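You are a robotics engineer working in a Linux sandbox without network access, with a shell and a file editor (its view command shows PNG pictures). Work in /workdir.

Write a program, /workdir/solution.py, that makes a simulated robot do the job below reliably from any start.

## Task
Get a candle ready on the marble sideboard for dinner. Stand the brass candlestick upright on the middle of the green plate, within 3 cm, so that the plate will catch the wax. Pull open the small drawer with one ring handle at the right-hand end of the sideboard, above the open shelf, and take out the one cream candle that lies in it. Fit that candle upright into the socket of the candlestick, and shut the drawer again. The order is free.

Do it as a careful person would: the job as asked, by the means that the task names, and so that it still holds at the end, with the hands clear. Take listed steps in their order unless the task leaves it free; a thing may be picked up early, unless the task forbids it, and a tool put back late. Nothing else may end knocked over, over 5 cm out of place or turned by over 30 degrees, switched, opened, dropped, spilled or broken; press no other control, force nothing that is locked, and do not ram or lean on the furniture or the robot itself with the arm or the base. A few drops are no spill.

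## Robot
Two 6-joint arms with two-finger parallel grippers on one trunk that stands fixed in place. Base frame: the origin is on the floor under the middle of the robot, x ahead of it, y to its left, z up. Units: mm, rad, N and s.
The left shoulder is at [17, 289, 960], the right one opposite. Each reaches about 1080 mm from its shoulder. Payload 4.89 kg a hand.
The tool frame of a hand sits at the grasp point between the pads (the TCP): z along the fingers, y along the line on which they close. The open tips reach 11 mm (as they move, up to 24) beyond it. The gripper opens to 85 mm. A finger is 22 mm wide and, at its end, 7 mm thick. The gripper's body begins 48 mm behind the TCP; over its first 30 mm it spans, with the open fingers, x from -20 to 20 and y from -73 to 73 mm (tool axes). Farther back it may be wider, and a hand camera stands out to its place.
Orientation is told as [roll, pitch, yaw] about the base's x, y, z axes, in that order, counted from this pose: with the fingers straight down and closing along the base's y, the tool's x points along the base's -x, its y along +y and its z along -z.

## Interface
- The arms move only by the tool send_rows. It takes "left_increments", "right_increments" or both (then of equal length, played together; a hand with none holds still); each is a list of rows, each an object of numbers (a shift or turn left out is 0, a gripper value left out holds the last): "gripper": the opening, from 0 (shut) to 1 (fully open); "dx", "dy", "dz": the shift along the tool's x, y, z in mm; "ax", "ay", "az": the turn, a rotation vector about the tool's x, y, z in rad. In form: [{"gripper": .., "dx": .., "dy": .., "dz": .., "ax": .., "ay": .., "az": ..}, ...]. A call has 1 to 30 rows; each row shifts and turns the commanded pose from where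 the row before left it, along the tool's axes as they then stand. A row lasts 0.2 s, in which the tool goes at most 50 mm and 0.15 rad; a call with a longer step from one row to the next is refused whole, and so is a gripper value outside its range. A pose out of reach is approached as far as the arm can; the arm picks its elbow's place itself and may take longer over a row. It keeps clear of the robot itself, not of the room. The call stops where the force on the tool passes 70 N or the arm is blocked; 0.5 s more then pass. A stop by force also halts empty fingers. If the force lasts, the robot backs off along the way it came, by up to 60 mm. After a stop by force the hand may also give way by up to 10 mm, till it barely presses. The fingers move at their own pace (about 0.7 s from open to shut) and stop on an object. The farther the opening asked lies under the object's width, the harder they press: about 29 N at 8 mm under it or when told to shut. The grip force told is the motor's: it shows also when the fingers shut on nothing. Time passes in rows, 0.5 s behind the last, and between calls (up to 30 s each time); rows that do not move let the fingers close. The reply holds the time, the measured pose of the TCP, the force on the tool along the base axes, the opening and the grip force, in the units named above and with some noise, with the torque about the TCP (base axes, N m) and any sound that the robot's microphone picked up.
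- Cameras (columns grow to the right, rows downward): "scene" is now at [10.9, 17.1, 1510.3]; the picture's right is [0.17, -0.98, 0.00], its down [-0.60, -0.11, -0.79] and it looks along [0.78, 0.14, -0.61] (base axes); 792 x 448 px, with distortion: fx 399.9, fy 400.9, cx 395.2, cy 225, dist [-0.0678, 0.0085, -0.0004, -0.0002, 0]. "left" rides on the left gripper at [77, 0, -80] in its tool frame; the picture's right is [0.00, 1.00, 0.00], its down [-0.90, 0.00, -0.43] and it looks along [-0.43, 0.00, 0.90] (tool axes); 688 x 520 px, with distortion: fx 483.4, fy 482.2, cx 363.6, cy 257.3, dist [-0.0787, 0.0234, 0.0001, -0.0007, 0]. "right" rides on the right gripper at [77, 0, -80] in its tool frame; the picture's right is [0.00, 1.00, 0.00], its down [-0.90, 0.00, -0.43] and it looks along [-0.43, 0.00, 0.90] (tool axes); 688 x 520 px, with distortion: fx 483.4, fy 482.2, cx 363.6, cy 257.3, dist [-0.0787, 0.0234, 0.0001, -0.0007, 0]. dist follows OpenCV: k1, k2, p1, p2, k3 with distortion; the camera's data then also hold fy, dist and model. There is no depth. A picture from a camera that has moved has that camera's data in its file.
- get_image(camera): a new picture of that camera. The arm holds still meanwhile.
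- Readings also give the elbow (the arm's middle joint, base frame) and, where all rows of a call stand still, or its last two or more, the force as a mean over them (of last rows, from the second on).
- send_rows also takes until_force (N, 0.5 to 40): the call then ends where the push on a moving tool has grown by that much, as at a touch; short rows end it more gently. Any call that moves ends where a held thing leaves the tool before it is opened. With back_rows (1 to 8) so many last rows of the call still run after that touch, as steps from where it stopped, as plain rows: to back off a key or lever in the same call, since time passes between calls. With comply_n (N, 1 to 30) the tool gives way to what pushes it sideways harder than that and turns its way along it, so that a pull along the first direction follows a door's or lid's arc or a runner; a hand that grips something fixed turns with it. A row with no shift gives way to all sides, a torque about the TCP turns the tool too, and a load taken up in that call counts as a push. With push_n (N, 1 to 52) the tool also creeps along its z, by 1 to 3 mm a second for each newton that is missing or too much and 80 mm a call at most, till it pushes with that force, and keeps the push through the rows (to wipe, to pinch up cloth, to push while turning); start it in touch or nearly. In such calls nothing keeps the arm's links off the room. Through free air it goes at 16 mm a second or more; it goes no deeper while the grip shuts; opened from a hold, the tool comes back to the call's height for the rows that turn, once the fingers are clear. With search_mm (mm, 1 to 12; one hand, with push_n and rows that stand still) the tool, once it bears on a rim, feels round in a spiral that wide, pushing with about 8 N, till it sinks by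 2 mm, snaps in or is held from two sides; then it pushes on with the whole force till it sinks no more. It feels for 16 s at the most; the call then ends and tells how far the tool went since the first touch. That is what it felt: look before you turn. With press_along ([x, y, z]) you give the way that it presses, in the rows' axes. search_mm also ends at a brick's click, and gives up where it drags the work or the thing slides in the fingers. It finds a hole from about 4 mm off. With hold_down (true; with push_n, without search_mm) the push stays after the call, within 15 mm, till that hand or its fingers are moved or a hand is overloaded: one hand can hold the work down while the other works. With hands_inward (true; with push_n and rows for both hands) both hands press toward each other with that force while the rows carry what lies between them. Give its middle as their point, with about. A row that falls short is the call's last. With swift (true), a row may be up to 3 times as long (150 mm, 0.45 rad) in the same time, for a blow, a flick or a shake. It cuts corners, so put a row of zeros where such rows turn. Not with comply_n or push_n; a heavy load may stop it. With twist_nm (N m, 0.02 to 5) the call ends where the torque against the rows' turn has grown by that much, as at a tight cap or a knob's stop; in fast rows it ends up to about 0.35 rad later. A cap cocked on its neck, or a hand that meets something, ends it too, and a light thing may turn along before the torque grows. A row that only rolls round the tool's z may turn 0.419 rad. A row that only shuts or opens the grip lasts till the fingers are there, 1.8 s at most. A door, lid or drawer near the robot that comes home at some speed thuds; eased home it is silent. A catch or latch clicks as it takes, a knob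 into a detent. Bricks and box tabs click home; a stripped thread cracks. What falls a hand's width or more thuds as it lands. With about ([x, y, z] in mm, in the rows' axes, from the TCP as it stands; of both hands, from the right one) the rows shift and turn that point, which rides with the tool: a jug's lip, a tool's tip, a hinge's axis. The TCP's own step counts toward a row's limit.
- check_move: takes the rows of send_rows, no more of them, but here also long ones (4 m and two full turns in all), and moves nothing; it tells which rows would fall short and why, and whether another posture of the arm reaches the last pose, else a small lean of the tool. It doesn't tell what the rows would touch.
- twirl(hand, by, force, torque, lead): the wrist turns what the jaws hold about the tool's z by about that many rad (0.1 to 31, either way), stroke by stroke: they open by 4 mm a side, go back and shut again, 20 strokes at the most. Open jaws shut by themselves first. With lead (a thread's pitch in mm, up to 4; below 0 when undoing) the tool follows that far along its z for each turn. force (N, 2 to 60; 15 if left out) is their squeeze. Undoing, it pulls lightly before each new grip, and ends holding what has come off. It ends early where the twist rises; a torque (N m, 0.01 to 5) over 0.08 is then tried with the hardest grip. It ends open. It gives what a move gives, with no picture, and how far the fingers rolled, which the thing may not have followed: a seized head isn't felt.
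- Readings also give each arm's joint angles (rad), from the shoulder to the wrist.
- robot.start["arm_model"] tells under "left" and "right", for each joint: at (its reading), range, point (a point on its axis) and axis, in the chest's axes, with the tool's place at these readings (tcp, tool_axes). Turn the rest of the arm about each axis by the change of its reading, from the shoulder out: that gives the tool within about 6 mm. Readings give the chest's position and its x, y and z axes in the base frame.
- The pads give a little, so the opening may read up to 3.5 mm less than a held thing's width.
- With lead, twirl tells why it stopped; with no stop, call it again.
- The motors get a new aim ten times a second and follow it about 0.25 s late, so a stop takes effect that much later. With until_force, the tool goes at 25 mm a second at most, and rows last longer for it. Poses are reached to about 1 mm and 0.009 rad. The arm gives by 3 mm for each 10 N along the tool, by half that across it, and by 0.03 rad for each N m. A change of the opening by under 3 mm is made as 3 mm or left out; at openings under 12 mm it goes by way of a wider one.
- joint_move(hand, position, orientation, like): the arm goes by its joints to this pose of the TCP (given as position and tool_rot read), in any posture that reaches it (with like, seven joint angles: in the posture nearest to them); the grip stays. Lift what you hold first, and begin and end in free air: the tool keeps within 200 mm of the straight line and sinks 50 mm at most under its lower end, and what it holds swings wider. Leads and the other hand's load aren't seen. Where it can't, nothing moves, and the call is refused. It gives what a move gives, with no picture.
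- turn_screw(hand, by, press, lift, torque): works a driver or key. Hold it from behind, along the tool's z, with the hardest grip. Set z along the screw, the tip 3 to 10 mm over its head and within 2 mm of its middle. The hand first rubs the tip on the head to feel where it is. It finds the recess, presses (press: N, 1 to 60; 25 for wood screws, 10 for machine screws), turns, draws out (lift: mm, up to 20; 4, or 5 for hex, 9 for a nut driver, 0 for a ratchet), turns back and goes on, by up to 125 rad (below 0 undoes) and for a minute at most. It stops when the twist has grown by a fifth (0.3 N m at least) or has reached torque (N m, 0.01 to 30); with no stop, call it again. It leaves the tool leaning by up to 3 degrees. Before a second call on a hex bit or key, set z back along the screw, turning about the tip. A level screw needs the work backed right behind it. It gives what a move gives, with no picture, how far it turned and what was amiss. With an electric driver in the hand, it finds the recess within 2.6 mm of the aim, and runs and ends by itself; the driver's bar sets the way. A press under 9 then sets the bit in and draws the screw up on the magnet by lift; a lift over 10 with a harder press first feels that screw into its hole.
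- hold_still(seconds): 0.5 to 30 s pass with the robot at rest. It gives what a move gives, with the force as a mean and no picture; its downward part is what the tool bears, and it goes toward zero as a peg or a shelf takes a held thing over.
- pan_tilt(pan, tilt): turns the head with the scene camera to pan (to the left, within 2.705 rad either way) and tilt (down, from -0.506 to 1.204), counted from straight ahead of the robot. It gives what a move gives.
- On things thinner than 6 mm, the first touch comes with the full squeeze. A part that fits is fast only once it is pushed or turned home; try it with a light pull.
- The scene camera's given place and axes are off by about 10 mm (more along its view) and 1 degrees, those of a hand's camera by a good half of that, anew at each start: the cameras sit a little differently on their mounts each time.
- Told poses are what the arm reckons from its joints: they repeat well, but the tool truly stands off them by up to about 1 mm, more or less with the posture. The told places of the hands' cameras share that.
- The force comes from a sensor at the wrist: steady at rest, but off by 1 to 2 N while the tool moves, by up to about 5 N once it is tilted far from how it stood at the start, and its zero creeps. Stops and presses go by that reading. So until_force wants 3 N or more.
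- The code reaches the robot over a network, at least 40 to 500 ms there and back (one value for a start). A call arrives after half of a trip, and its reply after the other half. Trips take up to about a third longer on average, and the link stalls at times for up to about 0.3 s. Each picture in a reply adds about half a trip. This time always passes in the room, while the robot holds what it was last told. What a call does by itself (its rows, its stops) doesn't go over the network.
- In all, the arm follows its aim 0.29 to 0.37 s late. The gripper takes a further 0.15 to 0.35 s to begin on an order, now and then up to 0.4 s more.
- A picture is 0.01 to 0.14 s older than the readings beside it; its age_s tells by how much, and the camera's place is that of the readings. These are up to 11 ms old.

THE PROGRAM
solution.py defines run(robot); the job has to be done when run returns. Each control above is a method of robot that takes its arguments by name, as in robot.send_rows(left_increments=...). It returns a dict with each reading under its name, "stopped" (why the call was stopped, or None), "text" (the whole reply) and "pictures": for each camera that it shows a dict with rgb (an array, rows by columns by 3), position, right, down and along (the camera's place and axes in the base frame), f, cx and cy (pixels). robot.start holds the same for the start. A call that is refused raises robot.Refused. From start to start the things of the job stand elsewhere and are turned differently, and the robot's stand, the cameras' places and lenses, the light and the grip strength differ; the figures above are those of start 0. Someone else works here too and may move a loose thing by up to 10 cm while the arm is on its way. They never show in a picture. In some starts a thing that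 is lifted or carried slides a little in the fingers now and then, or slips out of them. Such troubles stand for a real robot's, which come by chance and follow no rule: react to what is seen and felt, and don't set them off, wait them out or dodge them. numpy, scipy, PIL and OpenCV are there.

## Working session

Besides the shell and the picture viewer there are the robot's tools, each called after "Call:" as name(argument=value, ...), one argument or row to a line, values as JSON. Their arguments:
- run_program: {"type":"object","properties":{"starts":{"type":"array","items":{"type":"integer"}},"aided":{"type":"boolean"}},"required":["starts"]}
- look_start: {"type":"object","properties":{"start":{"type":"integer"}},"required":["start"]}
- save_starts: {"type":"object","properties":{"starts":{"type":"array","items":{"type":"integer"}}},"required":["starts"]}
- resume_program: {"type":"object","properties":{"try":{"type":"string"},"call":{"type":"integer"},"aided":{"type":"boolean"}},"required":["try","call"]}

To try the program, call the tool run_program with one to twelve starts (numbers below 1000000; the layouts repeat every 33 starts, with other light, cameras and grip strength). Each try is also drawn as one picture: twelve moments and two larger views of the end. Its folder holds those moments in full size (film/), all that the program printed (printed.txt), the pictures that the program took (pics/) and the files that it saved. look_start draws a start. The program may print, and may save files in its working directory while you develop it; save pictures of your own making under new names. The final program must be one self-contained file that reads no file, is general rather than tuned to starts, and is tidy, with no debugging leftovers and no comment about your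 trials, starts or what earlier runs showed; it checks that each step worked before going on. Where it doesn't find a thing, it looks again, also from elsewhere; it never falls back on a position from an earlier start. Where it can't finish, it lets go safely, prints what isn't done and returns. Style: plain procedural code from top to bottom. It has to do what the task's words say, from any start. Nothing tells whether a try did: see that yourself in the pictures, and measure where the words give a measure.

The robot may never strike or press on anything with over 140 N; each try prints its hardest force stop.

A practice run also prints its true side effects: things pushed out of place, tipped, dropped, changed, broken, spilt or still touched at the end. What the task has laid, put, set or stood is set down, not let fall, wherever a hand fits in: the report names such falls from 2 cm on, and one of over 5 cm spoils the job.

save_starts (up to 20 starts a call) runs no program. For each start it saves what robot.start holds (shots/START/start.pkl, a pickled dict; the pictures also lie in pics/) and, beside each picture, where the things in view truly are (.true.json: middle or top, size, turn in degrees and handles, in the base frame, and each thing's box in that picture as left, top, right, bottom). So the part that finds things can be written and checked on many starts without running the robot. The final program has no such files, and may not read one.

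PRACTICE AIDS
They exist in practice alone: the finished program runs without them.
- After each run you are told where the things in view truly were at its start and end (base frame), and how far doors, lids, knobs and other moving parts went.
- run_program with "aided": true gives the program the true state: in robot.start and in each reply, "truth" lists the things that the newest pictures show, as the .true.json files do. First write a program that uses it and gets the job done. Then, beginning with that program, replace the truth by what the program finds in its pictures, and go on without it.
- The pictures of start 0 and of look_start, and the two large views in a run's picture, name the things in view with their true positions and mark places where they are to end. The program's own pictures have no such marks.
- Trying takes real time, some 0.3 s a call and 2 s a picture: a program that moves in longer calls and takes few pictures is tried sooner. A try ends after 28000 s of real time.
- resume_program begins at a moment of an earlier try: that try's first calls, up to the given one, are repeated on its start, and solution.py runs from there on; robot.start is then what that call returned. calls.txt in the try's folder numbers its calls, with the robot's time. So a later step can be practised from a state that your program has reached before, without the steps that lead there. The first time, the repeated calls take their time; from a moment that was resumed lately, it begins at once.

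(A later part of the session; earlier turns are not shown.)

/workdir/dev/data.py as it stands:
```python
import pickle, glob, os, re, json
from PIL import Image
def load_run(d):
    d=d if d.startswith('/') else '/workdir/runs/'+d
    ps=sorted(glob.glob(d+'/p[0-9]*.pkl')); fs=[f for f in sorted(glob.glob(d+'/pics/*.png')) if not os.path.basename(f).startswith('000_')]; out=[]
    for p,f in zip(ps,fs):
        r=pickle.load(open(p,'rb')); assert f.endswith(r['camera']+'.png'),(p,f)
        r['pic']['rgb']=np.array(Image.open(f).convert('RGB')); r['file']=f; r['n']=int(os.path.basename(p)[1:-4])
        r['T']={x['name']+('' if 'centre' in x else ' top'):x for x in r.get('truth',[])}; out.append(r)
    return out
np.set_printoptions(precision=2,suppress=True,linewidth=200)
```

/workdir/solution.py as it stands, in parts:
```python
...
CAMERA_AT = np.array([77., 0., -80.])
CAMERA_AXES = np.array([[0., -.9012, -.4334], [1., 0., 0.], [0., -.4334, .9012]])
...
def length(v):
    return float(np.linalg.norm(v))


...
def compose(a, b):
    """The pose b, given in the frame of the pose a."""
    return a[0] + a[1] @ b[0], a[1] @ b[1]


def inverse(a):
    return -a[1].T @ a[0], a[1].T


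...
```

View /workdir/dev/s.png

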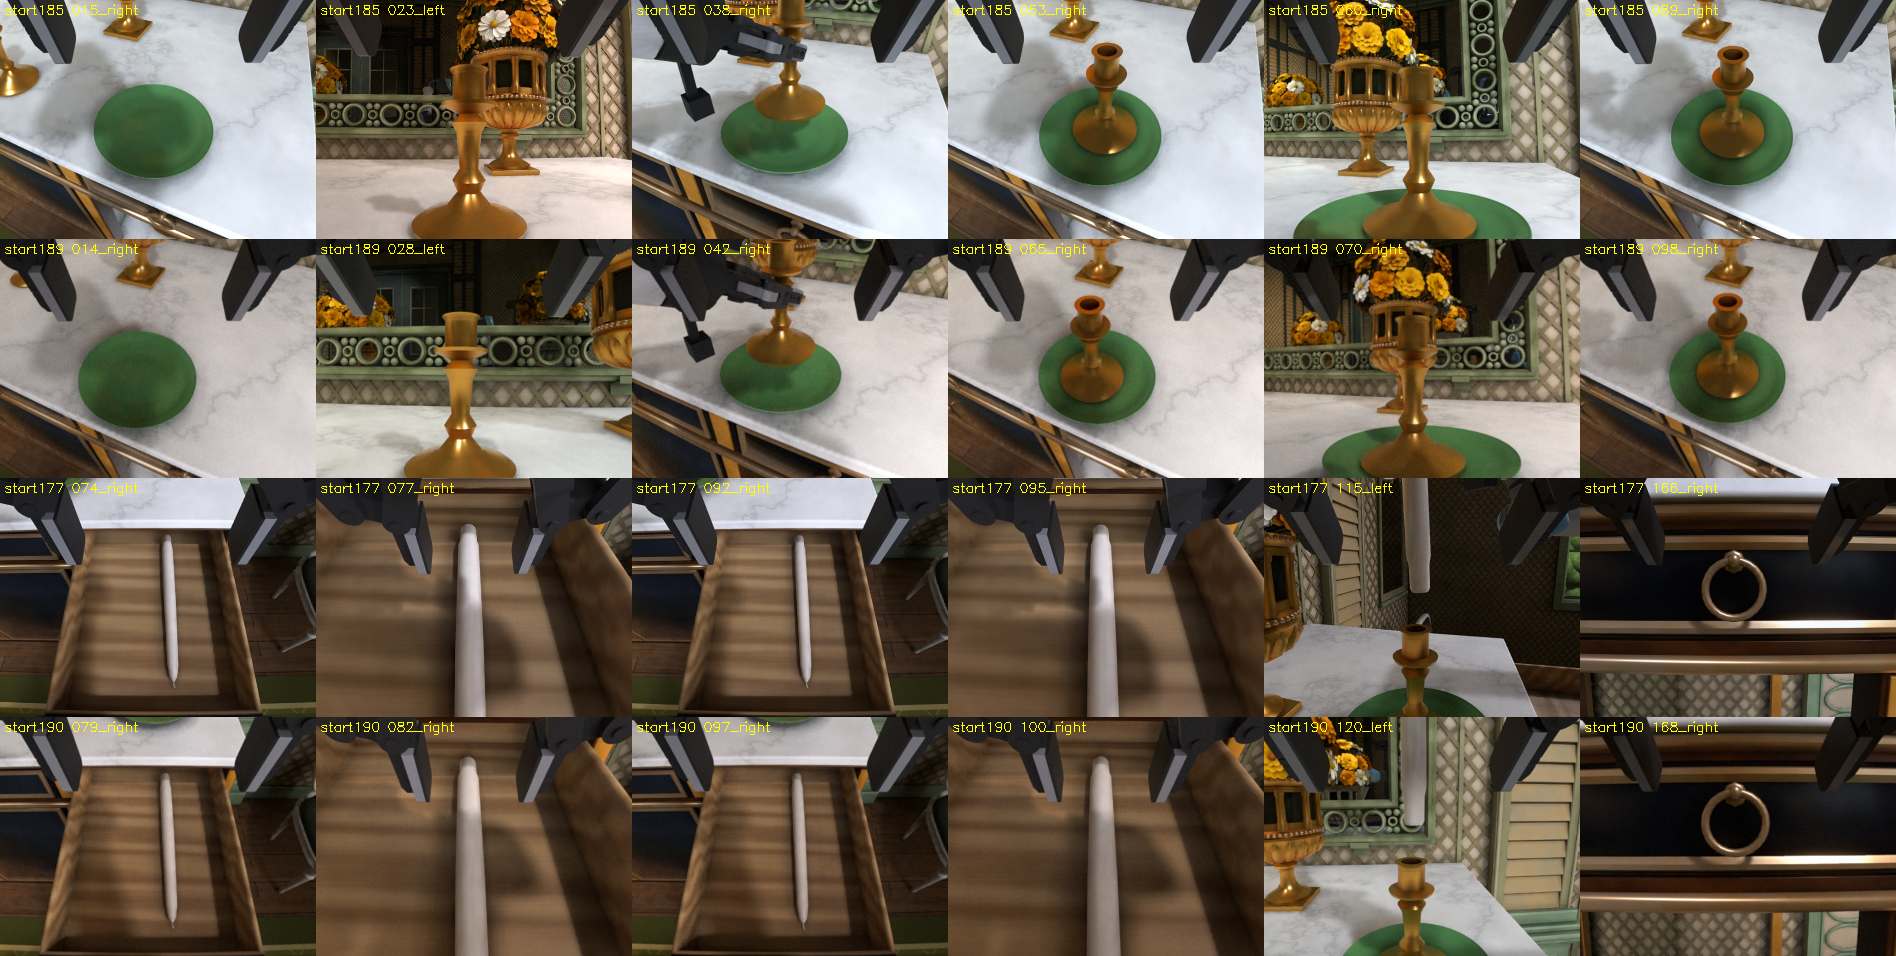

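```bash
cd /workdir; cat > dev/tmoved.py <<'E'
exec(open('/workdir/dev/lib.py').read())
for n in ('025_start174','025_start176','025_start179','025_start181','027_start197','027_start199'):
    out=[]
    for f in sorted(glob.glob('runs/'+n+'/pics/*.json')):
        if 'scene' in f or os.path.basename(f).startswith('000_'): continue
        j=json.load(open(f)); p=np.array(j['position']); A=np.column_stack([j['right'],j['down'],j['along']])
        if 900<p[2]<1060 and A[2,2]>-.2:
            t,R=compose((p,A),inverse((CAMERA_AT,CAMERA_AXES))); back=(t[2]-1018)/-R[2,2]
            out.append((t+back*R[:,2])[:2].round())
    print(n,*out,'shift',round(length(out[-1]-out[0])))
E
python3 dev/tmoved.py; python3 -m pyflakes solution.py; grep -n "#" solution.py; grep -c . solution.py; tail -22 solution.py
```

```text
025_start174 [875. 166.] [938. 194.] [937. 194.] shift 68
025_start176 [771. 230.] [863. 196.] [863. 197.] shift 98
025_start179 [931. 186.] [934. 185.] [936. 134.] [938. 133.] shift 53
025_start181 [411. 846.] [392. 791.] [392. 791.] shift 58
027_start197 [1011.  334.] [959. 274.] [958. 275.] shift 79
027_start199 [844. 415.] [805. 466.] [806. 466.] shift 64
13:# The robot (mm).
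27:# The sizes of the things (mm). Round things are given as (height, radius) along their axis.
46:# ---------------------------------------------------------------- geometry
112:# ---------------------------------------------------------------- the arms and the room
242:# ---------------------------------------------------------------- moving
369:# ---------------------------------------------------------------- measuring in pictures
604:# ---------------------------------------------------------------- looking
661:# ---------------------------------------------------------------- finding the things
843:# ---------------------------------------------------------------- looking round
878:# ---------------------------------------------------------------- the candlestick
996:# ---------------------------------------------------------------- the drawer
1083:# ---------------------------------------------------------------- the candle
1300:# ---------------------------------------------------------------- the job
1070
        back_away(bot, hand)


def run(robot):
    bot = connect(robot)
    to_do = ["stand the candlestick on the plate", "open the drawer", "fit the candle", "shut the drawer"]
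    try:
        survey(bot)
        stand_stick(bot, tolerance=8.)
        to_do.pop(0)
        open_drawer(bot)
        to_do.pop(0)
        fit_candle(bot)
        to_do.pop(0)
        shut_drawer(bot)
        to_do = ["make sure that the candlestick is still on the middle of the plate"]
        stand_stick(bot, tolerance=17.)
    except (Trouble, robot.Refused) as trouble:
        let_go(bot)
        print(f"Stopped, as {trouble}. Not done: {'; '.join(to_do)}.")
        return
    print("The candle stands ready on the plate and the drawer is shut.")
python3.13: No module named pyflakes
```

View /workdir/runs/027_start203/film.png

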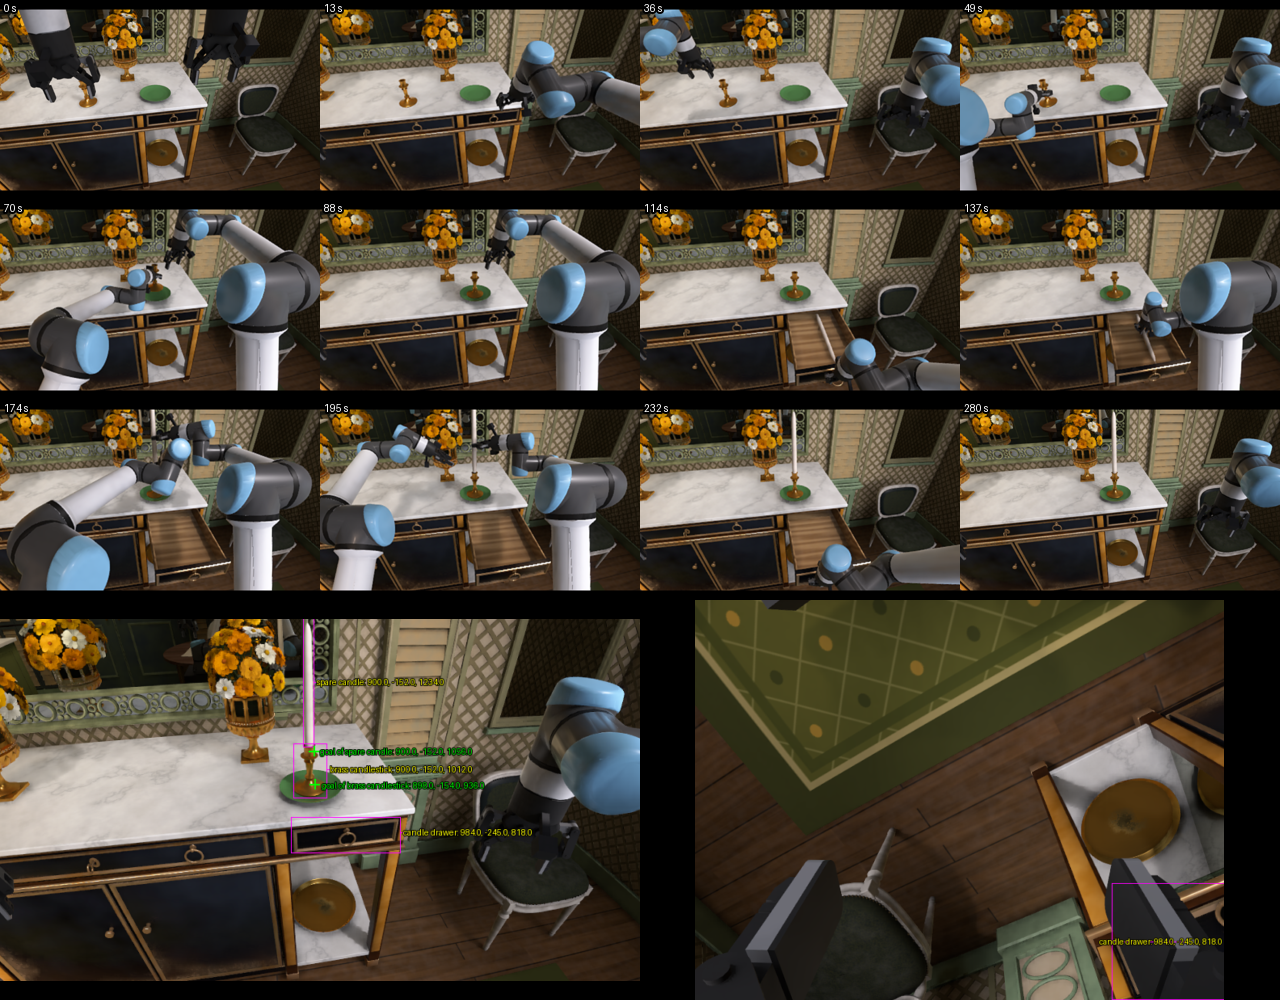

